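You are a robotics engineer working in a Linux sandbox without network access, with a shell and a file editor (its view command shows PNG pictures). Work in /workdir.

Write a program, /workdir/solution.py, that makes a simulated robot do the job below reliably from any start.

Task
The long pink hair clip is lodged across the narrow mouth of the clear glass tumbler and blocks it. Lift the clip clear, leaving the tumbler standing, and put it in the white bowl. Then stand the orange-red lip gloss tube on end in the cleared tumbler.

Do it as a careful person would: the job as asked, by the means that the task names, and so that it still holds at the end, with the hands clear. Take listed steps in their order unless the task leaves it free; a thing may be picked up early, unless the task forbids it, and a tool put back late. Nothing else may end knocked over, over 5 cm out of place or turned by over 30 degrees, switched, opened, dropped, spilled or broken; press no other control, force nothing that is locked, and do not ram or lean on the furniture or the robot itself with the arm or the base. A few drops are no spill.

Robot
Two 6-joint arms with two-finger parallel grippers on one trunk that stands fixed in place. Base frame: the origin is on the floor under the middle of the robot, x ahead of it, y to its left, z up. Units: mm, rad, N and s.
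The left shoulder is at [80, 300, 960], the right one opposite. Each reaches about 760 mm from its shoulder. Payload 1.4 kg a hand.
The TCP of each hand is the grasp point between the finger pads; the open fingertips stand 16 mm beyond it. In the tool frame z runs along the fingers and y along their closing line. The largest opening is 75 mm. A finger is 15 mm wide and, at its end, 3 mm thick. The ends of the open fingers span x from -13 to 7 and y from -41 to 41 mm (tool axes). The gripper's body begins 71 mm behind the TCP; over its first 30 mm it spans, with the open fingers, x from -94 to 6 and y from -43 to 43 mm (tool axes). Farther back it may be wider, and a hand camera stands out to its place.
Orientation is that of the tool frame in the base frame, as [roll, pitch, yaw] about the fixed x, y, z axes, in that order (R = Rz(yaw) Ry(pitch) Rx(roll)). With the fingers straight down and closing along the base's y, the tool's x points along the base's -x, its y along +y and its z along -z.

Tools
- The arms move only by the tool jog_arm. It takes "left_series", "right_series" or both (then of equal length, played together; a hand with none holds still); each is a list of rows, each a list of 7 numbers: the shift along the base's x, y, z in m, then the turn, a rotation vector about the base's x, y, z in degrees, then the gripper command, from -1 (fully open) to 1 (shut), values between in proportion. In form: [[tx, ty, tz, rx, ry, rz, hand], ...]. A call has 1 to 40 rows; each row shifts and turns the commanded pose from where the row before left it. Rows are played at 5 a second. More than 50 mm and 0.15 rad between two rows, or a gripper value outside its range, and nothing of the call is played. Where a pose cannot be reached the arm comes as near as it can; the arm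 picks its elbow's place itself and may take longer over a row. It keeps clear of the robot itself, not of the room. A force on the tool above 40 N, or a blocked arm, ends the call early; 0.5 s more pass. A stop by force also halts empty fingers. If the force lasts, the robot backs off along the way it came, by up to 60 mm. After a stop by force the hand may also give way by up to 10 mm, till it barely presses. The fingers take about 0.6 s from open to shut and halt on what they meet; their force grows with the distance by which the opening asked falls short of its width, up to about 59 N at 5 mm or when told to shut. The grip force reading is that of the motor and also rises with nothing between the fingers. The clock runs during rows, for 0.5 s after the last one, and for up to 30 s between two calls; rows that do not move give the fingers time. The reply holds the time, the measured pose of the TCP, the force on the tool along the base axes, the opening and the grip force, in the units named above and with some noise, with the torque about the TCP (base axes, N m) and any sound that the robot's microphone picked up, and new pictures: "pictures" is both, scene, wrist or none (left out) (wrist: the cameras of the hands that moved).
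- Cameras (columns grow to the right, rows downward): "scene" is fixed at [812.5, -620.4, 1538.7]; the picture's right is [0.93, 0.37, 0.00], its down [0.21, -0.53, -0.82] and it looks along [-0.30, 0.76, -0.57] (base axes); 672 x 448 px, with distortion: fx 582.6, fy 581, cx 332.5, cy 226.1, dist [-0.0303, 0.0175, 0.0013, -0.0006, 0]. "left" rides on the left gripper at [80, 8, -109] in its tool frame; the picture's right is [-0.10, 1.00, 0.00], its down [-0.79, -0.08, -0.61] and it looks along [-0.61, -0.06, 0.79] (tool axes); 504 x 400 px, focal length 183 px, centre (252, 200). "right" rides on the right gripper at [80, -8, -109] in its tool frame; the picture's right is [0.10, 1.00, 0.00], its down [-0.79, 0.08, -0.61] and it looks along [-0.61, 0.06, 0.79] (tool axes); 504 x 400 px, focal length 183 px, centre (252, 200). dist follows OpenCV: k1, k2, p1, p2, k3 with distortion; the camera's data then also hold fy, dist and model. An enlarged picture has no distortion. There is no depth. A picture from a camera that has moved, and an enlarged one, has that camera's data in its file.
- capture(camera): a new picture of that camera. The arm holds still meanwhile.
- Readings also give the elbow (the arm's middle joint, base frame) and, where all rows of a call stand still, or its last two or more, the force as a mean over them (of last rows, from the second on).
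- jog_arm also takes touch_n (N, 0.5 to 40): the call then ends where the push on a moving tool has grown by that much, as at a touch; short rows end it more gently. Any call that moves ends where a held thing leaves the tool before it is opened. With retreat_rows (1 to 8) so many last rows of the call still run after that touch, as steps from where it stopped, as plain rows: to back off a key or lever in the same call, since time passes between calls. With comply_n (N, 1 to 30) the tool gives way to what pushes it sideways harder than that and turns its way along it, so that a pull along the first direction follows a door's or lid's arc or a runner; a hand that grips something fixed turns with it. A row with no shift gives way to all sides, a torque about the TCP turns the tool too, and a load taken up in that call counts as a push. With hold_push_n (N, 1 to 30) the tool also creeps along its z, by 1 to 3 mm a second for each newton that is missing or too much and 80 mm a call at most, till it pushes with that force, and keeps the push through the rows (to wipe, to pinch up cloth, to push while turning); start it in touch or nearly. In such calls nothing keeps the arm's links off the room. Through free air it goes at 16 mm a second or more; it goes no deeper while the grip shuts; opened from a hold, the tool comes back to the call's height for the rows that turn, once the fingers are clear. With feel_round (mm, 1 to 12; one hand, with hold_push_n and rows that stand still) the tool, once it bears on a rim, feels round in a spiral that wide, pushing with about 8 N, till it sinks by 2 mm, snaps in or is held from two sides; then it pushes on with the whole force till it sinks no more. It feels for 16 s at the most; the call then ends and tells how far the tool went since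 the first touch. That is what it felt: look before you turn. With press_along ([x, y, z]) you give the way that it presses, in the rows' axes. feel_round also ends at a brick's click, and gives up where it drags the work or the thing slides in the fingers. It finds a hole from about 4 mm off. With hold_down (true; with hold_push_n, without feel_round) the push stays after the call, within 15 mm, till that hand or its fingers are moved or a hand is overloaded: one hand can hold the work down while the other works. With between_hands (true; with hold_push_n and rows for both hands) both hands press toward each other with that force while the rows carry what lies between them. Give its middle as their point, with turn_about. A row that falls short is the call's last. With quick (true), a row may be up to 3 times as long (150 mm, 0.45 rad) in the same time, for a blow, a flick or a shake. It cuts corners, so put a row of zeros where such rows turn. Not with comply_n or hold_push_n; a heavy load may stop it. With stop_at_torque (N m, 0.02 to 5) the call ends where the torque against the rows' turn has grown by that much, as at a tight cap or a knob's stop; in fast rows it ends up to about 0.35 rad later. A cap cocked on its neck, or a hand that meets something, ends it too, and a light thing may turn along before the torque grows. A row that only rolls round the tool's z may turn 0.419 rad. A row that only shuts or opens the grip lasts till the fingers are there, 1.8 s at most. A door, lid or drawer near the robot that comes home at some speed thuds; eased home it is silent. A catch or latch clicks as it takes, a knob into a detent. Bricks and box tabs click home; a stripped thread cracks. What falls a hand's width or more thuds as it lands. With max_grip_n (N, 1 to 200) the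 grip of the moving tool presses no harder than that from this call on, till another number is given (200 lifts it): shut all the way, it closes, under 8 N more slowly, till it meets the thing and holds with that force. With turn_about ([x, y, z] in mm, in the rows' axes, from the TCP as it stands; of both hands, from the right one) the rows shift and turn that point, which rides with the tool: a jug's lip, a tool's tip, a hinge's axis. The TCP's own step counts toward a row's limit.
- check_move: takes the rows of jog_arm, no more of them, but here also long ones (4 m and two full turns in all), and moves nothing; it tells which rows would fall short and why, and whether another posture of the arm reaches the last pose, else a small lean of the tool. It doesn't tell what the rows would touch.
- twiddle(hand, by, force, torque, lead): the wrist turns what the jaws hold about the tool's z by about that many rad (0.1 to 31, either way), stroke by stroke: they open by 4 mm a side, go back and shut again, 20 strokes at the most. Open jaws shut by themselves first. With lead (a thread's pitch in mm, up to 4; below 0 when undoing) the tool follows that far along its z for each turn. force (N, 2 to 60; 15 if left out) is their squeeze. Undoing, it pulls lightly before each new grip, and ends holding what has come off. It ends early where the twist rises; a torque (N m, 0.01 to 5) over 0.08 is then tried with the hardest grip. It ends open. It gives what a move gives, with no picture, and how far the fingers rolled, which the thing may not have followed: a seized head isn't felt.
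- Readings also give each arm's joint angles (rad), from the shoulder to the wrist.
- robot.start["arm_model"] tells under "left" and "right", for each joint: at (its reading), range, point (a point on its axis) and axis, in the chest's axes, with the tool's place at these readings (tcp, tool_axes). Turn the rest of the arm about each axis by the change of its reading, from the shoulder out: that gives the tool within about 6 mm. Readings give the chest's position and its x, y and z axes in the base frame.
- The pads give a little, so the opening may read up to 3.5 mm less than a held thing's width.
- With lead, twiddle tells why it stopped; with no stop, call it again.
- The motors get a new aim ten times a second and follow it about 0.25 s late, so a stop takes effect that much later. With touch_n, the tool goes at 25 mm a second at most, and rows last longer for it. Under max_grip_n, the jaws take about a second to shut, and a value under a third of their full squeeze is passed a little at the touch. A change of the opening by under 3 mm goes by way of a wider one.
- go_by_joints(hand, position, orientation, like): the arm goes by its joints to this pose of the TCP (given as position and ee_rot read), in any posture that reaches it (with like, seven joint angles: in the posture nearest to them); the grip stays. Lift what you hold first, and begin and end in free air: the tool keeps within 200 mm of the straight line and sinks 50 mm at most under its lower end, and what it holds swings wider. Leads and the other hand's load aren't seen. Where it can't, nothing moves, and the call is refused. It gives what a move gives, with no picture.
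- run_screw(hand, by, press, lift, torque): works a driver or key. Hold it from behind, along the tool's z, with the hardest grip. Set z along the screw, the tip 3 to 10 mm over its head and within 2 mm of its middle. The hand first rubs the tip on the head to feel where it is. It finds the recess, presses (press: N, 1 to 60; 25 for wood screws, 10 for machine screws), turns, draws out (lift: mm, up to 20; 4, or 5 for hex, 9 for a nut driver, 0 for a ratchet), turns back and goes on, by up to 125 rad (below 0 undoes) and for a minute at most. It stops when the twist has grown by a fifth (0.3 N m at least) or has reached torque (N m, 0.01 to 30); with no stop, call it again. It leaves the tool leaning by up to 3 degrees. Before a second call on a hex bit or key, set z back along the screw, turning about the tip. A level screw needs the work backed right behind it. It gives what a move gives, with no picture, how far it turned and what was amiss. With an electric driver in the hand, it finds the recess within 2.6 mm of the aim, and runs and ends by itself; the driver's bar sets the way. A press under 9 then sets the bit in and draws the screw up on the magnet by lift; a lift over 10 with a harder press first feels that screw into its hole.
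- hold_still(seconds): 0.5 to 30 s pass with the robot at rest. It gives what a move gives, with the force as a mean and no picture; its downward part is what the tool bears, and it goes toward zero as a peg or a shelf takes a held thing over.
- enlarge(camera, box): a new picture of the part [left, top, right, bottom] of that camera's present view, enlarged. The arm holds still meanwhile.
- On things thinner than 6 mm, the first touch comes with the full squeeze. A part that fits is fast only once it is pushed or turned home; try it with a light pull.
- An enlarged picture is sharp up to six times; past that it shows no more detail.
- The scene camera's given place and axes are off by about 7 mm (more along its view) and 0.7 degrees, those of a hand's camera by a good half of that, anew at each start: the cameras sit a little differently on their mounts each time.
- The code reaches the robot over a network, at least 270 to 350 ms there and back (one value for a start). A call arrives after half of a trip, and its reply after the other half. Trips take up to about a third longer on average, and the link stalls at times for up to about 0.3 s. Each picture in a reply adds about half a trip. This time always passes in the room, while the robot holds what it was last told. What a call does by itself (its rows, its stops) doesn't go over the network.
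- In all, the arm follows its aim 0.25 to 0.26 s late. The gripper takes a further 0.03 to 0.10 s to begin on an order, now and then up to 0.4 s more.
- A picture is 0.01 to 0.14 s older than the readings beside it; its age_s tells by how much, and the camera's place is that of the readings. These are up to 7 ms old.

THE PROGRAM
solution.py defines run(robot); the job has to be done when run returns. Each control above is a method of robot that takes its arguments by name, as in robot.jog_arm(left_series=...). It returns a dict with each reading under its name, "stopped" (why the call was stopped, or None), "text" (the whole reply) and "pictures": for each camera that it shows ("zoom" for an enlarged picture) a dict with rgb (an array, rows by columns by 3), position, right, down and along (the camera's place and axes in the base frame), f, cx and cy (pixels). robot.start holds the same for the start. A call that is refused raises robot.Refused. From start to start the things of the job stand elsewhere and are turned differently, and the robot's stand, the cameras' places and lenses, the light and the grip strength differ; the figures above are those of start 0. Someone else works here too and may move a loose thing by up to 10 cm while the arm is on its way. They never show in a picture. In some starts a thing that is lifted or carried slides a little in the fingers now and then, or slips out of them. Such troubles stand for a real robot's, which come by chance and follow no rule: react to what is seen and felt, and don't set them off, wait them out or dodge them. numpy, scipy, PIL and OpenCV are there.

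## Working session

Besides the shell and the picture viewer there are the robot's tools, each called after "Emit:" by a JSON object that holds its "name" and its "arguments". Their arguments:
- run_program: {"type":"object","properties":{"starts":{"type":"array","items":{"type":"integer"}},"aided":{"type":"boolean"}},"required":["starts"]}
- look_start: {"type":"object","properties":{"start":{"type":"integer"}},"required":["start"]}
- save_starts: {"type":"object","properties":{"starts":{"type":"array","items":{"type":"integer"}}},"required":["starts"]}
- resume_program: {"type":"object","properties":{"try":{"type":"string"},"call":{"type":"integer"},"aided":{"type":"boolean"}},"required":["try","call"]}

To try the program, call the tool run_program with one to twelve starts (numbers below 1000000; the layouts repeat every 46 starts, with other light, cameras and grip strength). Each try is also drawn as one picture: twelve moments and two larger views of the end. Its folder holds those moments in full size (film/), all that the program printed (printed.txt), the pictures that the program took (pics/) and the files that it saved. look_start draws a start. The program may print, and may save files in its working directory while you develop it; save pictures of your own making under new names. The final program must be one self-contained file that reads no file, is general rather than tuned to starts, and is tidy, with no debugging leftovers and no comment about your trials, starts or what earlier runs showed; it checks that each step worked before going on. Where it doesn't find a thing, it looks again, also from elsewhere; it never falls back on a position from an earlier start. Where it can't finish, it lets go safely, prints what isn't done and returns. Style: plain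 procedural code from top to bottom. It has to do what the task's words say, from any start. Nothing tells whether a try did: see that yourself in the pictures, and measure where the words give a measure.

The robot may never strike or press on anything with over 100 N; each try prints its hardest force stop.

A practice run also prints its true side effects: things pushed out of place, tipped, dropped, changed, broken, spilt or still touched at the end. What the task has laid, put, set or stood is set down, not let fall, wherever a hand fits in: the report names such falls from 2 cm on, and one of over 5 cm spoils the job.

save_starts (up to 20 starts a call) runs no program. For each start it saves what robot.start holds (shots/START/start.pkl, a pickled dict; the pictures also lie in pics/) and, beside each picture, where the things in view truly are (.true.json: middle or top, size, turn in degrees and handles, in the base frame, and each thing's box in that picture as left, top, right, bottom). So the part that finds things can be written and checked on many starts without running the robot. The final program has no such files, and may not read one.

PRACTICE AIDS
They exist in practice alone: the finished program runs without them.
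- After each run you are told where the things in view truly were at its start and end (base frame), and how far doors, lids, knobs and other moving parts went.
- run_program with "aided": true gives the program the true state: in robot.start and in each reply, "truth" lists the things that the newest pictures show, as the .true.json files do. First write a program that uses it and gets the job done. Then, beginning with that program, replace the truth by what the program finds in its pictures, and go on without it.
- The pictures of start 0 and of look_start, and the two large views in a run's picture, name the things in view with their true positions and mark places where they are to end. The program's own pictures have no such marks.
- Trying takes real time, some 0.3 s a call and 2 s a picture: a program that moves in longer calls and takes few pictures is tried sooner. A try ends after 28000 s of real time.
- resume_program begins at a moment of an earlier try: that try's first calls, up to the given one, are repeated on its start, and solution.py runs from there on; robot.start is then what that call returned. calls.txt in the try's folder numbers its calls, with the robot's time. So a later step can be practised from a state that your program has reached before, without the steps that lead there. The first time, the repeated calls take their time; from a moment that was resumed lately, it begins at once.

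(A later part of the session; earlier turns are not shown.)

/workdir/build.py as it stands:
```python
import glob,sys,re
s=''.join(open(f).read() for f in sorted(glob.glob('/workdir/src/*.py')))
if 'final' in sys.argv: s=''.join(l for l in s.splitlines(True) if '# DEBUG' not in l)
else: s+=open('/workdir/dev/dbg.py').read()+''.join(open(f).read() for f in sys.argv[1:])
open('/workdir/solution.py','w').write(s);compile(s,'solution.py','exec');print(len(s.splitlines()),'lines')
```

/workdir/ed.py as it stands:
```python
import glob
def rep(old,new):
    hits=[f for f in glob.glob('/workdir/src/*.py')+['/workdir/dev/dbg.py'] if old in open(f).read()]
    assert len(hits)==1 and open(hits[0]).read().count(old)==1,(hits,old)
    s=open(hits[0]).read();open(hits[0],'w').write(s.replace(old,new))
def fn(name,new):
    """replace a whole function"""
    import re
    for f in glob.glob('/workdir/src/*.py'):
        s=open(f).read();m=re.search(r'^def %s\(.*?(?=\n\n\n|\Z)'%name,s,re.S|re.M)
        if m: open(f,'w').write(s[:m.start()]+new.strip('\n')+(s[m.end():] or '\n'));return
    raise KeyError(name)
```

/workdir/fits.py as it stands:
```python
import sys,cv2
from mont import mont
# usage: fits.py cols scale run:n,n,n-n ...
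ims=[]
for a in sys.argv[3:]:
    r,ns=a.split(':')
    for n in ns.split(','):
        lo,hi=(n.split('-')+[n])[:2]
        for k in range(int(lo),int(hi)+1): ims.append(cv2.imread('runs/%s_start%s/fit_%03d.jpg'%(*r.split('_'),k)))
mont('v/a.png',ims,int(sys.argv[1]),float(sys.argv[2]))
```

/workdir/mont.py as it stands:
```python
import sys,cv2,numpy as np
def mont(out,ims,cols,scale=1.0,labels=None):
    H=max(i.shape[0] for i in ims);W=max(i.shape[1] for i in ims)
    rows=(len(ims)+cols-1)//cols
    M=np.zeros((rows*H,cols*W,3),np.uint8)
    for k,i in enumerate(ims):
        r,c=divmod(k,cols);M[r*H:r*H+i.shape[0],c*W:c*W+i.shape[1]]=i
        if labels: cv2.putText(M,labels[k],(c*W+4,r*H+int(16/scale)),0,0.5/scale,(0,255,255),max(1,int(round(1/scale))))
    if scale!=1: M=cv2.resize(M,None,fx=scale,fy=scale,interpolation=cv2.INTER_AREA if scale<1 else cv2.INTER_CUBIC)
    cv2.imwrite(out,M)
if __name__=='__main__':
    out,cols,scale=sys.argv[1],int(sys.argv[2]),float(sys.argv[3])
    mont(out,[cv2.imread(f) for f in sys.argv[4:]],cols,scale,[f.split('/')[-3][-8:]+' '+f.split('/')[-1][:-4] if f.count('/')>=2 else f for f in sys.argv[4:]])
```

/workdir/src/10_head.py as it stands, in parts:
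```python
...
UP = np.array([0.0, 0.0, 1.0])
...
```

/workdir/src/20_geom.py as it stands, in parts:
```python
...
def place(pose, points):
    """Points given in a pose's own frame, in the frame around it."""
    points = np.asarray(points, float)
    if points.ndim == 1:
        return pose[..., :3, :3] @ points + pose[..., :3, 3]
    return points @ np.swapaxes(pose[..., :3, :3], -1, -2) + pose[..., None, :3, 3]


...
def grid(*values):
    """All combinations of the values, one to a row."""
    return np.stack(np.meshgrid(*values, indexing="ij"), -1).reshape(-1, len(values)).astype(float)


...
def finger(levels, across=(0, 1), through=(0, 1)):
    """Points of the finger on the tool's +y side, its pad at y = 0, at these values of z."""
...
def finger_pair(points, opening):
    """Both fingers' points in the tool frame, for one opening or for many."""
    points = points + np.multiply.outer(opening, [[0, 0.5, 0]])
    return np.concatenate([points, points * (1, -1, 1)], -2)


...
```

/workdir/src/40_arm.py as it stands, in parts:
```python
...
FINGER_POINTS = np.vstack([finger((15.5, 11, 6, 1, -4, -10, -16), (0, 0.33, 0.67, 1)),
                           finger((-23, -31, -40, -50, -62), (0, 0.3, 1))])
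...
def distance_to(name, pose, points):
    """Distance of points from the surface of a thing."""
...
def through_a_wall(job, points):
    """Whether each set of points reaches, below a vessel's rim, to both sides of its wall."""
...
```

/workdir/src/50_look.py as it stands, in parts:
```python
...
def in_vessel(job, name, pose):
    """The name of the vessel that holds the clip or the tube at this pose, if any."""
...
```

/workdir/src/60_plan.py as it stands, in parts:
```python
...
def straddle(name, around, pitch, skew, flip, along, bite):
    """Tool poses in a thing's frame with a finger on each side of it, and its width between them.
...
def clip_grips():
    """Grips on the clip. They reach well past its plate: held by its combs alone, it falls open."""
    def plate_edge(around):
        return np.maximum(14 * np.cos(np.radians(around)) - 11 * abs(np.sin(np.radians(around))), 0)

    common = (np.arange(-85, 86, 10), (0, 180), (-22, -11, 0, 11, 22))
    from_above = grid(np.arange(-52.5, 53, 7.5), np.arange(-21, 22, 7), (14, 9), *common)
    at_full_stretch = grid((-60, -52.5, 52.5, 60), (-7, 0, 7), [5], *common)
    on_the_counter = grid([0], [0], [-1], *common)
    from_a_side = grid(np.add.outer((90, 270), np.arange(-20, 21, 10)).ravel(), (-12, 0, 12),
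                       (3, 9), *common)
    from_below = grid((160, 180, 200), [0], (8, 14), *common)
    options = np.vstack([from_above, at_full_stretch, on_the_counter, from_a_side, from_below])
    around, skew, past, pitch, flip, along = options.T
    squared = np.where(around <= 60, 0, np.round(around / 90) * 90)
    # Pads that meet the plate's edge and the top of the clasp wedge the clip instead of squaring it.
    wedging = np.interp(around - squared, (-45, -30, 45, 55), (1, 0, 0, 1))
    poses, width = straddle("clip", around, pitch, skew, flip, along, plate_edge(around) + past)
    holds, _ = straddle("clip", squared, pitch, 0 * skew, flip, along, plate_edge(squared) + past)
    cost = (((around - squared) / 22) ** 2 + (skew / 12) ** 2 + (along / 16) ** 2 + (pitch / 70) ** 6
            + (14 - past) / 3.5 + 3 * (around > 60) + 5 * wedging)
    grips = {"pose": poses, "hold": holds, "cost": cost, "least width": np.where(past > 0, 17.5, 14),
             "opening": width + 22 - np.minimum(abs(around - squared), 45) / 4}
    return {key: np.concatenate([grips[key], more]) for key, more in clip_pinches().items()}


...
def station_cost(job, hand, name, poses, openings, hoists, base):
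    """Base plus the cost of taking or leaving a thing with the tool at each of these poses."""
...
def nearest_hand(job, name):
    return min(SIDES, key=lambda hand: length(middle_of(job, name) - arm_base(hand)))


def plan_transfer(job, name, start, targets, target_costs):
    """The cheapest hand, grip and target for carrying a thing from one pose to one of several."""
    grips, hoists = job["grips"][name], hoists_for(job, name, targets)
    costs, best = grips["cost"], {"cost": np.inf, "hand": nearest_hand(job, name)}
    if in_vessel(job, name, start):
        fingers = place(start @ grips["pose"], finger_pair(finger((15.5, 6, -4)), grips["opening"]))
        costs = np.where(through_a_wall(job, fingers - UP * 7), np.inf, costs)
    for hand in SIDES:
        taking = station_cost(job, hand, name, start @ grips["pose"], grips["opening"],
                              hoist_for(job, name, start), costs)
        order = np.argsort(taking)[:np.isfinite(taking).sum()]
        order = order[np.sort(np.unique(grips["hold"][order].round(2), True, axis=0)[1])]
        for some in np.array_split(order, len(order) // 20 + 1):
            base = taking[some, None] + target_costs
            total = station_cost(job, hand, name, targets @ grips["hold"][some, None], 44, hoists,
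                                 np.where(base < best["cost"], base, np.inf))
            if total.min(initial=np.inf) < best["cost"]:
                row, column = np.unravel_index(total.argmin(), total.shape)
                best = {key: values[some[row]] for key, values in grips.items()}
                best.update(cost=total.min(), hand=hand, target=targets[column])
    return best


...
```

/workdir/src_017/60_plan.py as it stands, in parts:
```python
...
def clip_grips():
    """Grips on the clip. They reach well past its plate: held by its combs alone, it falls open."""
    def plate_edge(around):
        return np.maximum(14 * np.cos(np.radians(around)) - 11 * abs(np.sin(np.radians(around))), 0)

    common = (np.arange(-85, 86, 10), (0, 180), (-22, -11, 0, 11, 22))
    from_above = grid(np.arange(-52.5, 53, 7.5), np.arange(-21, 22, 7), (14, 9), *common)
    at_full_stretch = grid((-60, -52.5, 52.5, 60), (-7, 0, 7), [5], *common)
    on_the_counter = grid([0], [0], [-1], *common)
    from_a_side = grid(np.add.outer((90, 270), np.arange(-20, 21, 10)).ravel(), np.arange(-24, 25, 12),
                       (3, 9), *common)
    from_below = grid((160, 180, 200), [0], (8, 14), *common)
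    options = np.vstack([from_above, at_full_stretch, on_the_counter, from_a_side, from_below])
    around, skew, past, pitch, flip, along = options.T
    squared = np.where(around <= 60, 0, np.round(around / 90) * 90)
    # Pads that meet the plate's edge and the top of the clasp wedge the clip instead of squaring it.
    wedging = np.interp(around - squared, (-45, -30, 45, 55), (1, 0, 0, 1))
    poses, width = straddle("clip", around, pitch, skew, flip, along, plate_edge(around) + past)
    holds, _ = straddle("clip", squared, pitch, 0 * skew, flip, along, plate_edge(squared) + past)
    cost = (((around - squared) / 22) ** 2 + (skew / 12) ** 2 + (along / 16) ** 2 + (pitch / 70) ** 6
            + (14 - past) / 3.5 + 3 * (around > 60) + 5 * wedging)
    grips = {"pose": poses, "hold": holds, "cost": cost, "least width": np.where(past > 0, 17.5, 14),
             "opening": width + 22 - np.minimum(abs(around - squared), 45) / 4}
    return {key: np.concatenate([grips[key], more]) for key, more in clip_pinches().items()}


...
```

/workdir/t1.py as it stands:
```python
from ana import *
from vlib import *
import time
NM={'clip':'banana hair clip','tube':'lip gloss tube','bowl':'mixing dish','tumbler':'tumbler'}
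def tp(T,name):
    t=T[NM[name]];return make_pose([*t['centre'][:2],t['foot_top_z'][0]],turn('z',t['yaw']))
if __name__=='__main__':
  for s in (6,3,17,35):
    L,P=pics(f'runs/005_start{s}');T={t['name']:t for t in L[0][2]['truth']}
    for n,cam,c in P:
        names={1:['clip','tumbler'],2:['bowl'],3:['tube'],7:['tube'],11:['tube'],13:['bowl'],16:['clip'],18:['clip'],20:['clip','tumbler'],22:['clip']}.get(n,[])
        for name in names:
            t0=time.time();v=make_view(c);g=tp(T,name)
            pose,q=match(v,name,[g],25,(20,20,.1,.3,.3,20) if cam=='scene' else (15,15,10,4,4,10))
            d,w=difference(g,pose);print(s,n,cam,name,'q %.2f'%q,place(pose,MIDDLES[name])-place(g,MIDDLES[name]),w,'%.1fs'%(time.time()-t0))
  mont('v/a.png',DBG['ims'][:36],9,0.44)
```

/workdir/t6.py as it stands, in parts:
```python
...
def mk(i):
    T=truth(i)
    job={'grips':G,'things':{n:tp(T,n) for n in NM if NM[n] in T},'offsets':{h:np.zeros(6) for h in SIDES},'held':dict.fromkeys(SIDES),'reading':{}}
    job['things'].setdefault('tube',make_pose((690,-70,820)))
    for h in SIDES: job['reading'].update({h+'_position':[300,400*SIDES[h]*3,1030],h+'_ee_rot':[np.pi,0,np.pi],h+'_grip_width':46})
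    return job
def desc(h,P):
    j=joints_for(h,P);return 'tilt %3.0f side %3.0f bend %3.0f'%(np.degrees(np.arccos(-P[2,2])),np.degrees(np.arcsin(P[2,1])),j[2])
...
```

```bash
cd /workdir && cat > t16.py <<'E'
from t6 import *
common = (np.arange(-85, 86, 5), (0, 180), (-33,-22, -11, 0, 11, 22,33))
options=grid(np.arange(-60, 61, 7.5), np.arange(-49,50,7), (14, 9,5,1), *common)
around, skew, past, pitch, flip, along = options.T
def plate_edge(around):
    return np.maximum(14 * np.cos(np.radians(around)) - 11 * abs(np.sin(np.radians(around))), 0)
P=[];W=[];H=[]
for s in np.array_split(np.arange(len(options)),20):
    p,w=straddle("clip", around[s], pitch[s], skew[s], flip[s], along[s], plate_edge(around[s]) + past[s]);P.append(p);W.append(w)
    H.append(straddle("clip", 0*around[s], pitch[s], 0*skew[s], flip[s], along[s], 14 + past[s])[0])
poses,width,holds=map(np.concatenate,(P,W,H))
cost = (((around) / 22) ** 2 + (skew / 18) ** 2 + (along / 16) ** 2 + (14 - past) / 3.5)
op=width+10
for i in map(int,sys.argv[1:]):
    job=mk(i);st=job['things']['clip']
    t=station_cost(job,'left','clip',st@poses,op,35,np.where(op>75,np.inf,cost))
    ok=np.flatnonzero(np.isfinite(t))
    sweep=np.min([distance_to('tumbler',job['things']['tumbler'],place(st@poses[ok],finger_pair(FINGER_POINTS,21+f*(op[ok]-21)))).min(-1) for f in np.linspace(0,1,9)],0)
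    print(i,len(ok),(sweep>0).sum())
    for lim in (0,3):
      o=ok[sweep>lim];s=sweep[sweep>lim]
      for j in np.argsort(t[o])[:10]:
        k=o[j];print('   ',t[k].round(1),cost[k].round(1),options[k],op[k].round(),desc('left',st@poses[k]),s[j].round(1))
      print()
E
python3 t16.py 13 16
```

```text
[62800, 49680] 1.9695110321044922
13 6022 3543
    6.1 4.2 [-45.   0.  14.  25.   0.   0.] 50.0 tilt  50 side -45 bend  40 3.2
    6.4 5.6 [-45.   0.   9.  -5. 180.   0.] 50.0 tilt  45 side  45 bend  41 4.9
    6.5 4.2 [-45.   0.  14. -10. 180.   0.] 50.0 tilt  46 side  45 bend  39 2.7
    6.6 5.6 [-45.   0.   9. -10. 180.   0.] 50.0 tilt  46 side  45 bend  41 4.6
    6.6 5.6 [-45.   0.   9.  25.   0.   0.] 50.0 tilt  50 side -45 bend  41 4.5
    6.6 4.2 [-45.   0.  14.  20.   0.   0.] 50.0 tilt  48 side -45 bend  40 2.6
    6.7 5.6 [-45.   0.   9. -15. 180.   0.] 50.0 tilt  47 side  45 bend  40 4.4
    6.7 4.7 [-45.   0.  14. -25. 180. -11.] 50.0 tilt  50 side  45 bend  36 3.1
    6.8 4.2 [-45.   0.  14.   5. 180.   0.] 50.0 tilt  45 side  45 bend  36 2.5
    6.8 4.2 [-45.   0.  14.  -5. 180.   0.] 50.0 tilt  45 side  45 bend  39 2.4

    6.1 4.2 [-45.   0.  14.  25.   0.   0.] 50.0 tilt  50 side -45 bend  40 3.2
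    6.4 5.6 [-45.   0.   9.  -5. 180.   0.] 50.0 tilt  45 side  45 bend  41 4.9
    6.6 5.6 [-45.   0.   9. -10. 180.   0.] 50.0 tilt  46 side  45 bend  41 4.6
    6.6 5.6 [-45.   0.   9.  25.   0.   0.] 50.0 tilt  50 side -45 bend  41 4.5
    6.7 5.6 [-45.   0.   9. -15. 180.   0.] 50.0 tilt  47 side  45 bend  40 4.4
    6.7 4.7 [-45.   0.  14. -25. 180. -11.] 50.0 tilt  50 side  45 bend  36 3.1
    6.8 5.6 [-45.   0.   9.  20.   0.   0.] 50.0 tilt  48 side -45 bend  42 4.2
    6.8 5.6 [-45.   0.   9. -20. 180.   0.] 50.0 tilt  48 side  45 bend  39 4.2
    6.9 5.6 [-45.   0.   9.  15.   0.   0.] 50.0 tilt  47 side -45 bend  41 4.1
    6.9 5.6 [-45.   0.   9.  30.   0.   0.] 50.0 tilt  52 side -45 bend  40 4.1

16 738 386
    11.9 11.1 [37.5 35.   5.  55.   0.  22. ] 72.0 tilt  80 side  30 bend  28 1.5
    12.5 12.3 [37.5 35.   1.  55.   0.  22. ] 71.0 tilt  80 side  30 bend  30 4.7
    12.5 12.4 [45. 35.  5. 50.  0. 22.] 73.0 tilt  82 side  35 bend  35 1.6
    12.6 12.4 [45. 35.  5. 45.  0. 22.] 70.0 tilt  78 side  35 bend  31 1.9
    12.6 12.3 [37.5 35.   1.  60.   0.  22. ] 72.0 tilt  85 side  30 bend  33 3.7
    12.6 11.1 [37.5 35.   5.  60.   0.  22. ] 75.0 tilt  85 side  30 bend  31 0.3
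    12.7 11.1 [37.5 35.   5.  50.   0.  22. ] 71.0 tilt  76 side  30 bend  22 1.9
    12.7 12.4 [45. 35.  5. 55.  0. 22.] 75.0 tilt  86 side  35 bend  37 0.7
    12.9 12.2 [45. 28.  1. 50.  0. 22.] 66.0 tilt  78 side  39 bend  32 2.6
    13.1 12.2 [45. 28.  1. 45.  0. 22.] 63.0 tilt  75 side  39 bend  28 2.7

    12.5 12.3 [37.5 35.   1.  55.   0.  22. ] 71.0 tilt  80 side  30 bend  30 4.7
    12.6 12.3 [37.5 35.   1.  60.   0.  22. ] 72.0 tilt  85 side  30 bend  33 3.7
    13.3 12.3 [37.5 35.   1.  50.   0.  22. ] 71.0 tilt  76 side  30 bend  24 5.0
    13.6 13.6 [45. 35.  1. 50.  0. 22.] 70.0 tilt  82 side  35 bend  37 4.6
    13.6 13.6 [45. 35.  1. 55.  0. 22.] 73.0 tilt  86 side  35 bend  39 3.8
    13.6 13.6 [45. 35.  1. 45.  0. 22.] 70.0 tilt  78 side  35 bend  33 4.7
    14.0 13.6 [45. 35.  9. 50.  0. 33.] 70.0 tilt  82 side  35 bend  29 4.3
    14.1 13.8 [52.5 28.   9.  45.   0.  33. ] 64.0 tilt  80 side  44 bend  32 3.2
    14.2 14.0 [37.5 42.   1.  50.   0.  22. ] 75.0 tilt  79 side  27 bend  30 6.5
    14.2 13.4 [45. 28.  5. 55.  0. 33.] 66.0 tilt  82 side  39 bend  28 4.2
```

```bash
cd /workdir && cp src_017/*.py src/ && cat > /tmp/e.py <<'E'
from ed import *
rep("""ravel(), np.arange(-24, 25, 12),
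                       (3, 9), *common)""","""ravel(), (-12, 0, 12), (3, 9), *common)""")
rep("""    costs, best = grips["cost"], {"cost": np.inf, "hand": nearest_hand(job, name)}
    if in_vessel(job, name, start):
        fingers = place(start @ grips["pose"], finger_pair(finger((15.5, 6, -4)), grips["opening"]))
        costs = np.where(through_a_wall(job, fingers - UP * 7), np.inf, costs)
""","""    fingers = place(start @ grips["pose"], finger_pair(finger((15.5, 6, -4)), grips["opening"]))
    wall_between = through_a_wall(job, fingers - UP * (7 if in_vessel(job, name, start) else 0))
    costs = np.where(wall_between, np.inf, grips["cost"])
    best = {"cost": np.inf, "hand": nearest_hand(job, name)}
""")
E
PYTHONPATH=. python3 /tmp/e.py && python3 t6.py clip > /tmp/after.txt; diff <(cut -d'h' -f1 /tmp/before.txt) <(cut -d'h' -f1 /tmp/after.txt); python3 build.py
```

```text
1c1
< [62920, 49680] 2.220557689666748
---
> [55720, 49680] 1.652578353881836
15c15
< 13 left 20.0 w71 [-12.  21.  21.] skew 24 tilt  81 side -59 bend  82 | tilt  71 side -23 bend  38 [-42.  40.] 
---
> 13 left 20.8 w50 [-2. -0. 20.] skew 0 tilt  55 side -45 bend  37 | tilt  64 side  28 bend  25 [-28.  22.] 
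18c18
< 16 left 20.6 w68 [13. 22. 19.] skew -24 tilt  81 side  59 bend  41 | tilt  71 side  23 bend  30 [42. 40.] 
---
> 16 left 30.9 w47 [ 10. -11.  20.] skew -7 tilt  64 side  52 bend  24 | tilt  54 side  53 bend  32 [-53. -22.] 
1877 lines
```

Emit:
{"name": "run_program", "arguments": {"starts": [16,62,154,108], "aided": true}}

```text
start 16: the program ran to its end; ended at 275 s after 161 calls; force stops 0; side effects: none; picture: runs/020_start16/film.png
truly, at the start (base frame, mm): banana hair clip middle [775.0, 112.0, 922.0], turned -173.0 degrees; mixing dish middle [702.0, -17.0, 843.0], turned -81.0 degrees; lip gloss tube middle [740.0, -120.0, 850.0], turned -180.0 degrees; tumbler middle [774.0, 117.0, 866.0], turned -173.0 degrees; fitness watch middle [705.0, -275.0, 829.0], turned -120.0 degrees; charging puck middle [703.0, -278.0, 823.0], turned 180.0 degrees; end vanity drawer middle [703.0, 292.0, 687.0], slid to 0.0 (shut 0.0, open 330.0); shallow vanity drawer middle [704.0, -344.0, 687.0], slid to 0.0 (shut 0.0, open 330.0); lip gloss tube cap middle [740.0, -120.0, 890.0], turned -180.0 degrees; watch cord middle [791.0, -334.0, 877.0]; banana hair clip clasp middle [770.0, 114.0, 932.0], turned to -0.0 degrees (shut 0.0, open 100.0); blush case lid middle [826.0, -335.0, 868.0], turned to -0.0 degrees (shut 0.0, open 110.0); blush case middle [826.0, -335.0, 853.0], turned -80.0 degrees; balm tin lid middle [828.0, -334.0, 838.0], turned -120.0 degrees; balm tin middle [828.0, -334.0, 830.0], turned -120.0 degrees; soap bar middle [795.0, -476.0, 834.0], turned -72.0 degrees
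truly, at the end (base frame, mm): banana hair clip middle [718.0, -19.0, 856.0], turned 124.0 degrees; mixing dish middle [702.0, -17.0, 843.0], turned -81.0 degrees; lip gloss tube middle [772.0, 114.0, 862.0], turned -121.0 degrees; tumbler middle [774.0, 117.0, 866.0], turned -172.0 degrees; black hair ribbon middle [303.0, 489.0, 1326.0], its own corners [[267.0, 493.0, 1215.0], [310.0, 487.0, 1208.0], [333.0, 495.0, 1233.0], [285.0, 487.0, 1226.0]], 7% lying open; fitness watch middle [705.0, -275.0, 829.0], turned -120.0 degrees; floral hair ribbon middle [231.0, 487.0, 1316.0], its own corners [[189.0, 493.0, 1187.0], [253.0, 474.0, 1179.0], [274.0, 495.0, 1225.0], [203.0, 484.0, 1215.0]], 7% lying open; sheep figurine middle [565.0, 649.0, 1137.0], turned 0.0 degrees; swab box middle [618.0, 644.0, 1156.0], turned 0.0 degrees; watch cord middle [791.0, -334.0, 877.0]
truly, parts that move: end vanity drawer slides from 0 (shut) to 330 (open) mm: 0 at the start, 0 to 0 on the way, 0 at the end; shallow vanity drawer slides from 0 (shut) to 330 (open) mm: 0 at the start, 0 to 0 on the way, 0 at the end; banana hair clip clasp turns from 0 (shut) to 100 (open) degrees: -0 at the start, -0 to -0 on the way, -0 at the end; blush case lid turns from 0 (shut) to 110 (open) degrees: -0 at the start, -0 to -0 on the way, -0 at the end; hair oil bottle pump slides from 0 (shut) to 12 (open) mm: -0 at the start, -0 to -0 on the way, -0 at the end
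The hair clip lies in the bowl and the lip gloss tube stands in the tumbler.

start 62: the program ran to its end; ended at 254 s after 143 calls; force stops 0; side effects: hair clip was dropped, not set down; banana hair clip was let fall 9 cm into its place; picture: runs/020_start62/film.png
truly, at the start (base frame, mm): banana hair clip middle [775.0, 112.0, 922.0], turned -173.0 degrees; mixing dish middle [702.0, -17.0, 843.0], turned -81.0 degrees; lip gloss tube middle [740.0, -120.0, 850.0], turned -180.0 degrees; tumbler middle [774.0, 117.0, 866.0], turned -173.0 degrees; fitness watch middle [705.0, -275.0, 829.0], turned -120.0 degrees; end vanity drawer middle [703.0, 292.0, 687.0], slid to 0.0 (shut 0.0, open 330.0); shallow vanity drawer middle [704.0, -344.0, 687.0], slid to 0.0 (shut 0.0, open 330.0); lip gloss tube cap middle [740.0, -120.0, 890.0], turned -180.0 degrees; watch cord middle [791.0, -334.0, 877.0]; banana hair clip clasp middle [770.0, 114.0, 932.0], turned to -0.0 degrees (shut 0.0, open 100.0); blush case lid middle [826.0, -335.0, 868.0], turned to -0.0 degrees (shut 0.0, open 110.0); blush case middle [826.0, -335.0, 853.0], turned -80.0 degrees; balm tin lid middle [828.0, -334.0, 838.0], turned -120.0 degrees; balm tin middle [828.0, -334.0, 830.0], turned -120.0 degrees; soap bar middle [795.0, -476.0, 834.0], turned -72.0 degrees
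truly, at the end (base frame, mm): banana hair clip middle [707.0, -33.0, 857.0], turned 70.0 degrees; mixing dish middle [702.0, -17.0, 843.0], turned -81.0 degrees; lip gloss tube middle [775.0, 115.0, 862.0], turned -126.0 degrees; tumbler middle [774.0, 117.0, 866.0], turned -173.0 degrees; fitness watch middle [705.0, -275.0, 829.0], turned -120.0 degrees; watch cord middle [791.0, -334.0, 877.0]
truly, parts that move: end vanity drawer slides from 0 (shut) to 330 (open) mm: 0 at the start, 0 to 0 on the way, 0 at the end; shallow vanity drawer slides from 0 (shut) to 330 (open) mm: 0 at the start, 0 to 0 on the way, 0 at the end; banana hair clip clasp turns from 0 (shut) to 100 (open) degrees: -0 at the start, -0 to -0 on the way, -0 at the end; blush case lid turns from 0 (shut) to 110 (open) degrees: -0 at the start, -0 to -0 on the way, -0 at the end; hair oil bottle pump slides from 0 (shut) to 12 (open) mm: -0 at the start, -0 to -0 on the way, -0 at the end
The left arm was stopped: stopped in row 21 (left hand): the held thing left the tool; the commanded pose is now the measured one
The clip has slipped out of the fingers.
The hair clip lies in the bowl and the lip gloss tube stands in the tumbler.

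start 154: the program ran to its end; ended at 259 s after 153 calls; force stops 0; side effects: none; picture: runs/020_start154/film.png
truly, at the start (base frame, mm): banana hair clip middle [775.0, 112.0, 922.0], turned -173.0 degrees; mixing dish middle [702.0, -17.0, 843.0], turned -81.0 degrees; lip gloss tube middle [740.0, -120.0, 850.0], turned -180.0 degrees; tumbler middle [774.0, 117.0, 866.0], turned -173.0 degrees; fitness watch middle [705.0, -275.0, 829.0], turned -120.0 degrees; charging puck middle [703.0, -278.0, 823.0], turned 180.0 degrees; end vanity drawer middle [703.0, 292.0, 687.0], slid to 0.0 (shut 0.0, open 330.0); shallow vanity drawer middle [704.0, -344.0, 687.0], slid to 0.0 (shut 0.0, open 330.0); lip gloss tube cap middle [740.0, -120.0, 890.0], turned -180.0 degrees; watch cord middle [791.0, -334.0, 877.0]; banana hair clip clasp middle [770.0, 114.0, 932.0], turned to -0.0 degrees (shut 0.0, open 100.0); blush case lid middle [826.0, -335.0, 868.0], turned to -0.0 degrees (shut 0.0, open 110.0); blush case middle [826.0, -335.0, 853.0], turned -80.0 degrees; balm tin lid middle [828.0, -334.0, 838.0], turned -120.0 degrees; balm tin middle [828.0, -334.0, 830.0], turned -120.0 degrees; soap bar middle [795.0, -476.0, 834.0], turned -72.0 degrees
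truly, at the end (base frame, mm): banana hair clip middle [718.0, -17.0, 857.0], turned 105.0 degrees; mixing dish middle [702.0, -17.0, 843.0], turned -81.0 degrees; lip gloss tube middle [773.0, 114.0, 862.0], turned -122.0 degrees; tumbler middle [774.0, 117.0, 866.0], turned -173.0 degrees; black hair ribbon middle [303.0, 489.0, 1326.0], its own corners [[267.0, 493.0, 1215.0], [310.0, 487.0, 1208.0], [333.0, 495.0, 1233.0], [285.0, 487.0, 1226.0]], 7% lying open; floral hair ribbon middle [231.0, 487.0, 1316.0], its own corners [[189.0, 493.0, 1187.0], [253.0, 474.0, 1179.0], [274.0, 495.0, 1225.0], [203.0, 484.0, 1215.0]], 7% lying open; fitness watch middle [705.0, -275.0, 829.0], turned -120.0 degrees; watch cord middle [791.0, -334.0, 877.0]
truly, parts that move: end vanity drawer slides from 0 (shut) to 330 (open) mm: 0 at the start, 0 to 0 on the way, 0 at the end; shallow vanity drawer slides from 0 (shut) to 330 (open) mm: 0 at the start, 0 to 0 on the way, 0 at the end; banana hair clip clasp turns from 0 (shut) to 100 (open) degrees: -0 at the start, -0 to -0 on the way, -0 at the end; blush case lid turns from 0 (shut) to 110 (open) degrees: -0 at the start, -0 to -0 on the way, -0 at the end; hair oil bottle pump slides from 0 (shut) to 12 (open) mm: -0 at the start, -0 to -0 on the way, -0 at the end
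The hair clip lies in the bowl and the lip gloss tube stands in the tumbler.

start 108: the program ran to its end; ended at 239 s after 115 calls; force stops 0; side effects: hair clip was dropped, not set down; banana hair clip was let fall 9 cm into its place; picture: runs/020_start108/film.png
truly, at the start (base frame, mm): banana hair clip middle [775.0, 112.0, 922.0], turned -173.0 degrees; mixing dish middle [702.0, -17.0, 843.0], turned -81.0 degrees; lip gloss tube middle [740.0, -120.0, 850.0], turned -180.0 degrees; tumbler middle [774.0, 117.0, 866.0], turned -173.0 degrees; fitness watch middle [705.0, -275.0, 829.0], turned -120.0 degrees; end vanity drawer middle [703.0, 292.0, 687.0], slid to 0.0 (shut 0.0, open 330.0); shallow vanity drawer middle [704.0, -344.0, 687.0], slid to 0.0 (shut 0.0, open 330.0); lip gloss tube cap middle [740.0, -120.0, 890.0], turned -180.0 degrees; watch cord middle [791.0, -334.0, 877.0]; banana hair clip clasp middle [770.0, 114.0, 932.0], turned to -0.0 degrees (shut 0.0, open 100.0); blush case lid middle [826.0, -335.0, 868.0], turned to -0.0 degrees (shut 0.0, open 110.0); blush case middle [826.0, -335.0, 853.0], turned -80.0 degrees; balm tin lid middle [828.0, -334.0, 838.0], turned -120.0 degrees; balm tin middle [828.0, -334.0, 830.0], turned -120.0 degrees; soap bar middle [795.0, -476.0, 834.0], turned -72.0 degrees
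truly, at the end (base frame, mm): banana hair clip middle [900.0, 55.0, 830.0], turned 90.0 degrees; mixing dish middle [702.0, -17.0, 843.0], turned -81.0 degrees; lip gloss tube middle [740.0, -120.0, 850.0], turned -180.0 degrees; tumbler middle [770.0, 115.0, 866.0], turned 179.0 degrees; black hair ribbon middle [303.0, 489.0, 1326.0], its own corners [[267.0, 493.0, 1215.0], [310.0, 487.0, 1208.0], [333.0, 495.0, 1233.0], [285.0, 487.0, 1226.0]], 7% lying open; fitness watch middle [705.0, -275.0, 829.0], turned -120.0 degrees; swab box middle [618.0, 644.0, 1156.0], turned 0.0 degrees; lip gloss tube cap middle [740.0, -120.0, 890.0], turned -180.0 degrees; watch cord middle [791.0, -334.0, 877.0]
truly, parts that move: end vanity drawer slides from 0 (shut) to 330 (open) mm: 0 at the start, 0 to 0 on the way, 0 at the end; shallow vanity drawer slides from 0 (shut) to 330 (open) mm: 0 at the start, 0 to 0 on the way, 0 at the end; banana hair clip clasp turns from 0 (shut) to 100 (open) degrees: -0 at the start, -0 to -0 on the way, -0 at the end; blush case lid turns from 0 (shut) to 110 (open) degrees: -0 at the start, -0 to -0 on the way, -0 at the end
The fingers have no proper hold on the clip.
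The fingers did not get round the clip.
The left arm was stopped: stopped in row 6 (left hand): the held thing left the tool; the commanded pose is now the measured one
The clip has slipped out of the fingers.
Stopping: neither hand can take the clip and reach the bowl with it.
Not done: the hair clip is not in the bowl.
Not done: the lip gloss tube does not stand in the tumbler.
```

```bash
cd /workdir && for s in 16 62 154 108; do echo == $s; grep -E "PLAN|closed|] held|] down|before closing" runs/020_start$s/debug.txt | awk '/PLAN tube/{exit} {print}' | sed -E 's/ at \[[^]]*\]//; s/ +/ /g; s/\[ /[/g' | cut -c1-150; done; python3 fits.py 4 0.8 020_16:13-16 020_62:13-16 020_108:12-15
```

```text
== 16
[10 6s] PLAN none
[18 36s] PLAN clip left bowl 28.53 open 48 [10. 0. 21.] tilt 63 side 60 bend 27 | tilt 63 side -25 bend 28 [710. -16. 867.] [25. 31.]
[31 75s] before closing 14 lean 0.0 err [-2. -1.3 -1.2] true tilt 0 foot 912.0 dyaw -1 off goal [2.6 -0.4 2.7] [-0.2 -0.8 -0.2]
[32 77s] closed 36.00 22.20
[36 82s] held 15 0.86 w 35.90 moved [-0.4 0.7 0.7] [2. 0. -1.4] lean 3.1 err [-0.2 -2.5 0.1] true tilt 1 foot 943.0 dyaw 0
[40 91s] held 18 0.73 w 35.90 moved [-0.8 0. 2.3] [0.5 0.8 -0.7] lean 67.7 err [1.3 -4.8 0.4] true tilt 65 foot 914.0 dyaw -4
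[49 103s] down 21 lean 67.4 err [-0.5 -3.1 -0.1] true tilt 64 foot 824.0 dyaw -4 off goal [0.4 -0.2 -6.6] [0.1 0.2 0.1]
== 62
[10 6s] PLAN clip left bowl 29.07 open 48 [10. 0. 20.] tilt 62 side 59 bend 27 | tilt 66 side 0 bend 26 [704. -39. 864.] [0. 31.]
[18 37s] PLAN clip left bowl 29.19 open 48 [10. 0. 21.] tilt 63 side 60 bend 27 | tilt 63 side -25 bend 28 [707. -20. 866.] [25. 31.]
[31 77s] before closing 14 lean 0.0 err [-2.3 -7.1 -2.8] true tilt 0 foot 912.0 dyaw -0 off goal [3.2 -0.9 3.2] [-0.2 -1.2 -0.2]
[32 79s] closed 35.90 22.60
[36 84s] held 15 0.89 w 35.90 moved [0.7 0.5 0.2] [0.8 0.8 -1.4] lean 1.8 err [1.4 -8.2 -0.9] true tilt 0 foot 945.0 dyaw 0
== 154
[10 6s] PLAN none
[18 33s] PLAN clip left bowl 28.71 open 48 [10. 0. 20.] tilt 62 side 59 bend 25 | tilt 66 side 0 bend 24 [710. -31. 864.] [0. 31.]
[31 72s] before closing 14 lean 0.0 err [-1.8 -8.4 -2.6] true tilt 0 foot 912.0 dyaw -1 off goal [2.2 -0.7 3.2] [-0.2 -0.9 0.1]
[32 74s] closed 35.50 22.80
[36 79s] held 15 1.02 w 35.50 moved [0.3 0.5 -0.6] [-1.5 -1. -1.4] lean 2.1 err [-0.1 -9.1 -0.6] true tilt 1 foot 942.0 dyaw -2
[40 88s] held 18 0.86 w 35.50 moved [0. -0.5 1.4] [1.1 0.4 -0. ] lean 64.7 err [-0.4 -5.9 -1. ] true tilt 62 foot 917.0 dyaw -3
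[46 96s] down 20 lean 64.6 err [-1.7 -6.2 0.5] true tilt 62 foot 827.0 dyaw -4 off goal [0.7 -1. -4.6] [0. -0.2 0.2]
== 108
[9 6s] PLAN clip left bowl 18.91 open 46 [9. -11. 21.] tilt 60 side 53 bend 33 | tilt 57 side 0 bend 26 [689. -28. 858.] [0. 22.]
[17 22s] PLAN clip left bowl 25.47 open 46 [9. -22. 21.] tilt 60 side 53 bend 26 | tilt 57 side 0 bend 24 [703. -30. 864.] [0. 22.]
[30 59s] before closing 14 lean 0.0 err [-6.1 -7.5 -1.4] true tilt 0 foot 912.0 dyaw -1 off goal [1.6 -0.4 2. ] [-0.2 -0.6 -0. ]
[31 63s] closed 0.00 30.60
[43 80s] PLAN clip left bowl 18.88 open 41 [-0. 39. 12.] tilt 89 side 65 bend 21 | tilt 61 side -42 bend 39 [699. -11. 868.] [42. 40.]
[47 88s] PLAN clip left bowl 19.25 open 41 [-0. 39. 12.] tilt 91 side 64 bend 22 | tilt 61 side -42 bend 40 [698. -11. 867.] [42. 40.]
[65 121s] PLAN clip left bowl 18.29 open 39 [-2. 39. 12.] tilt 81 side 75 bend 28 | tilt 61 side -42 bend 40 [698. -11. 867.] [42. 40.]
[69 129s] PLAN clip left bowl 17.62 open 38 [-0. 41. 12.] tilt 89 side 75 bend 27 | tilt 77 side -50 bend 65 [694. -14. 870.] [50. 40.]
[82 152s] before closing 39 lean 91.6 err [-8.6 -3.2 -1. ] true tilt 88 foot 909.0 dyaw -83 off goal [-2.4 3.9 -5.6] [0.4 1. -0. ]
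[83 155s] closed 19.20 22.40
[109 193s] PLAN none
[114 216s] PLAN none
```

View /workdir/v/a.png

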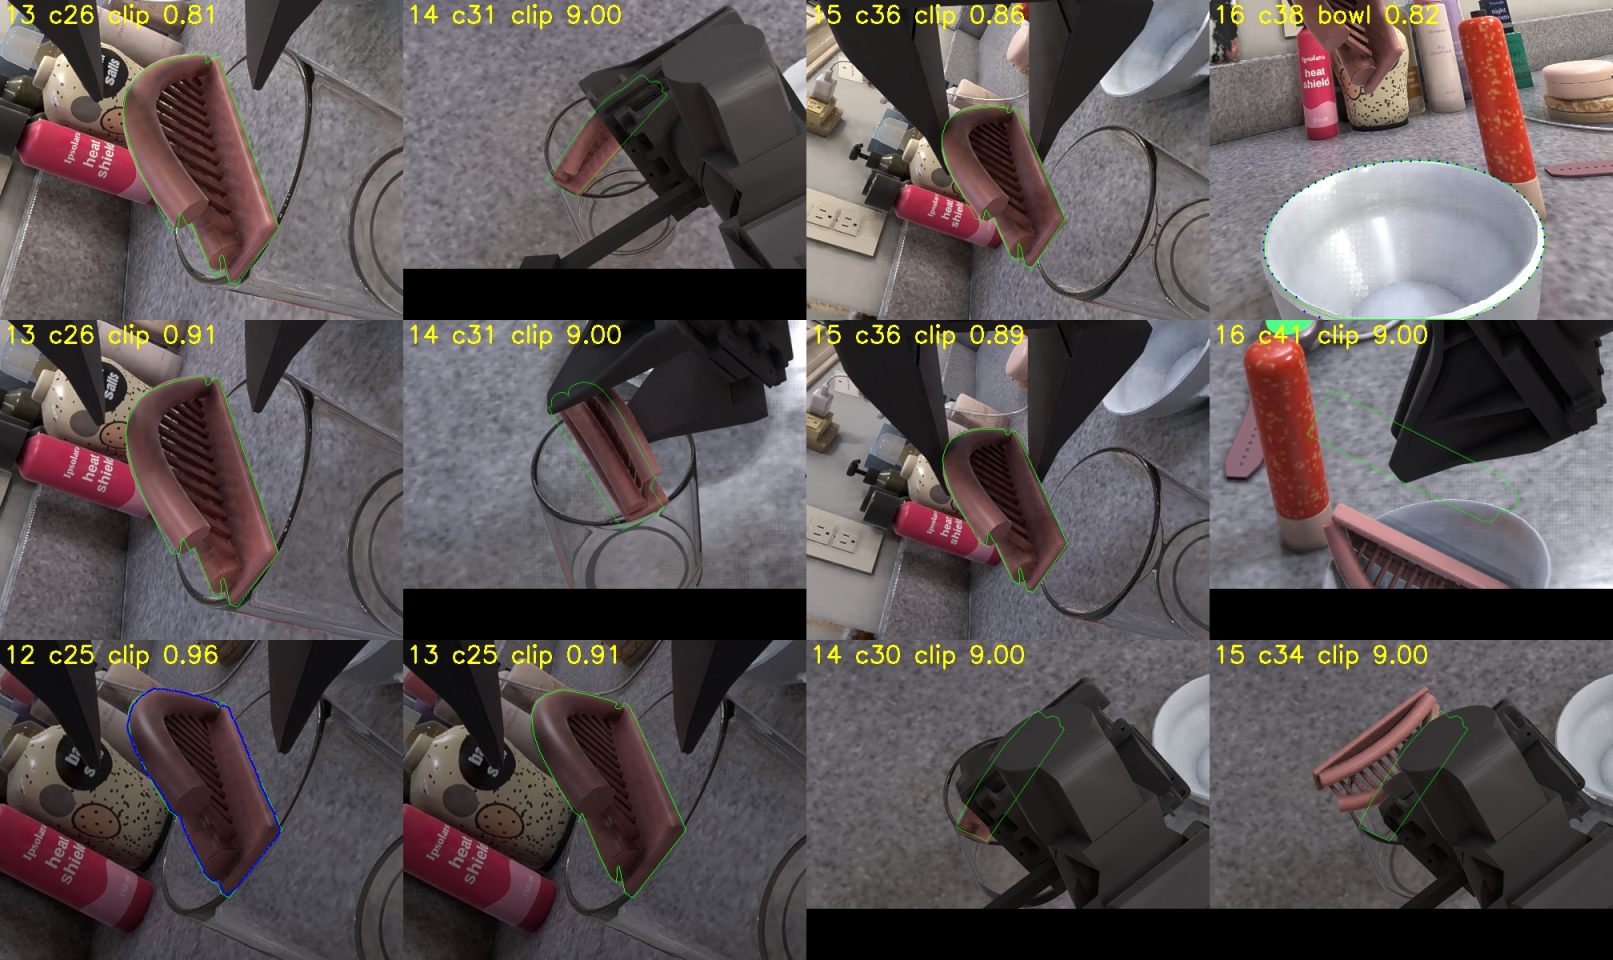

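```bash
cd /workdir && cat > /tmp/e.py <<'E'
from ed import *
rep("grid((-60, -52.5, 52.5, 60), (-7, 0, 7), [5], *common)","grid((-60, 60), (-7, 0, 7), (5, 7, 9), *common)")
rep("grid(np.arange(-52.5, 53, 7.5), np.arange(-21, 22, 7)","grid(np.arange(-45, 46, 7.5), np.arange(-21, 22, 7)")
E
PYTHONPATH=. python3 /tmp/e.py && python3 t6.py clip > /tmp/after.txt; diff <(cut -d'h' -f1 /tmp/before.txt) <(cut -d'h' -f1 /tmp/after.txt); python3 build.py
```

```text
1c1
< [62920, 49680] 2.220557689666748
---
> [51760, 49680] 1.544344425201416
15c15
< 13 left 20.0 w71 [-12.  21.  21.] skew 24 tilt  81 side -59 bend  82 | tilt  71 side -23 bend  38 [-42.  40.] 
---
> 13 left 20.8 w50 [-2. -0. 20.] skew 0 tilt  55 side -45 bend  37 | tilt  64 side  28 bend  25 [-28.  22.] 
18c18
< 16 left 20.6 w68 [13. 22. 19.] skew -24 tilt  81 side  59 bend  41 | tilt  71 side  23 bend  30 [42. 40.] 
---
> 16 left 31.1 w48 [10.  0. 21.] skew 0 tilt  63 side  60 bend  23 | tilt  63 side -25 bend  25 [25. 31.] 
1877 lines
```

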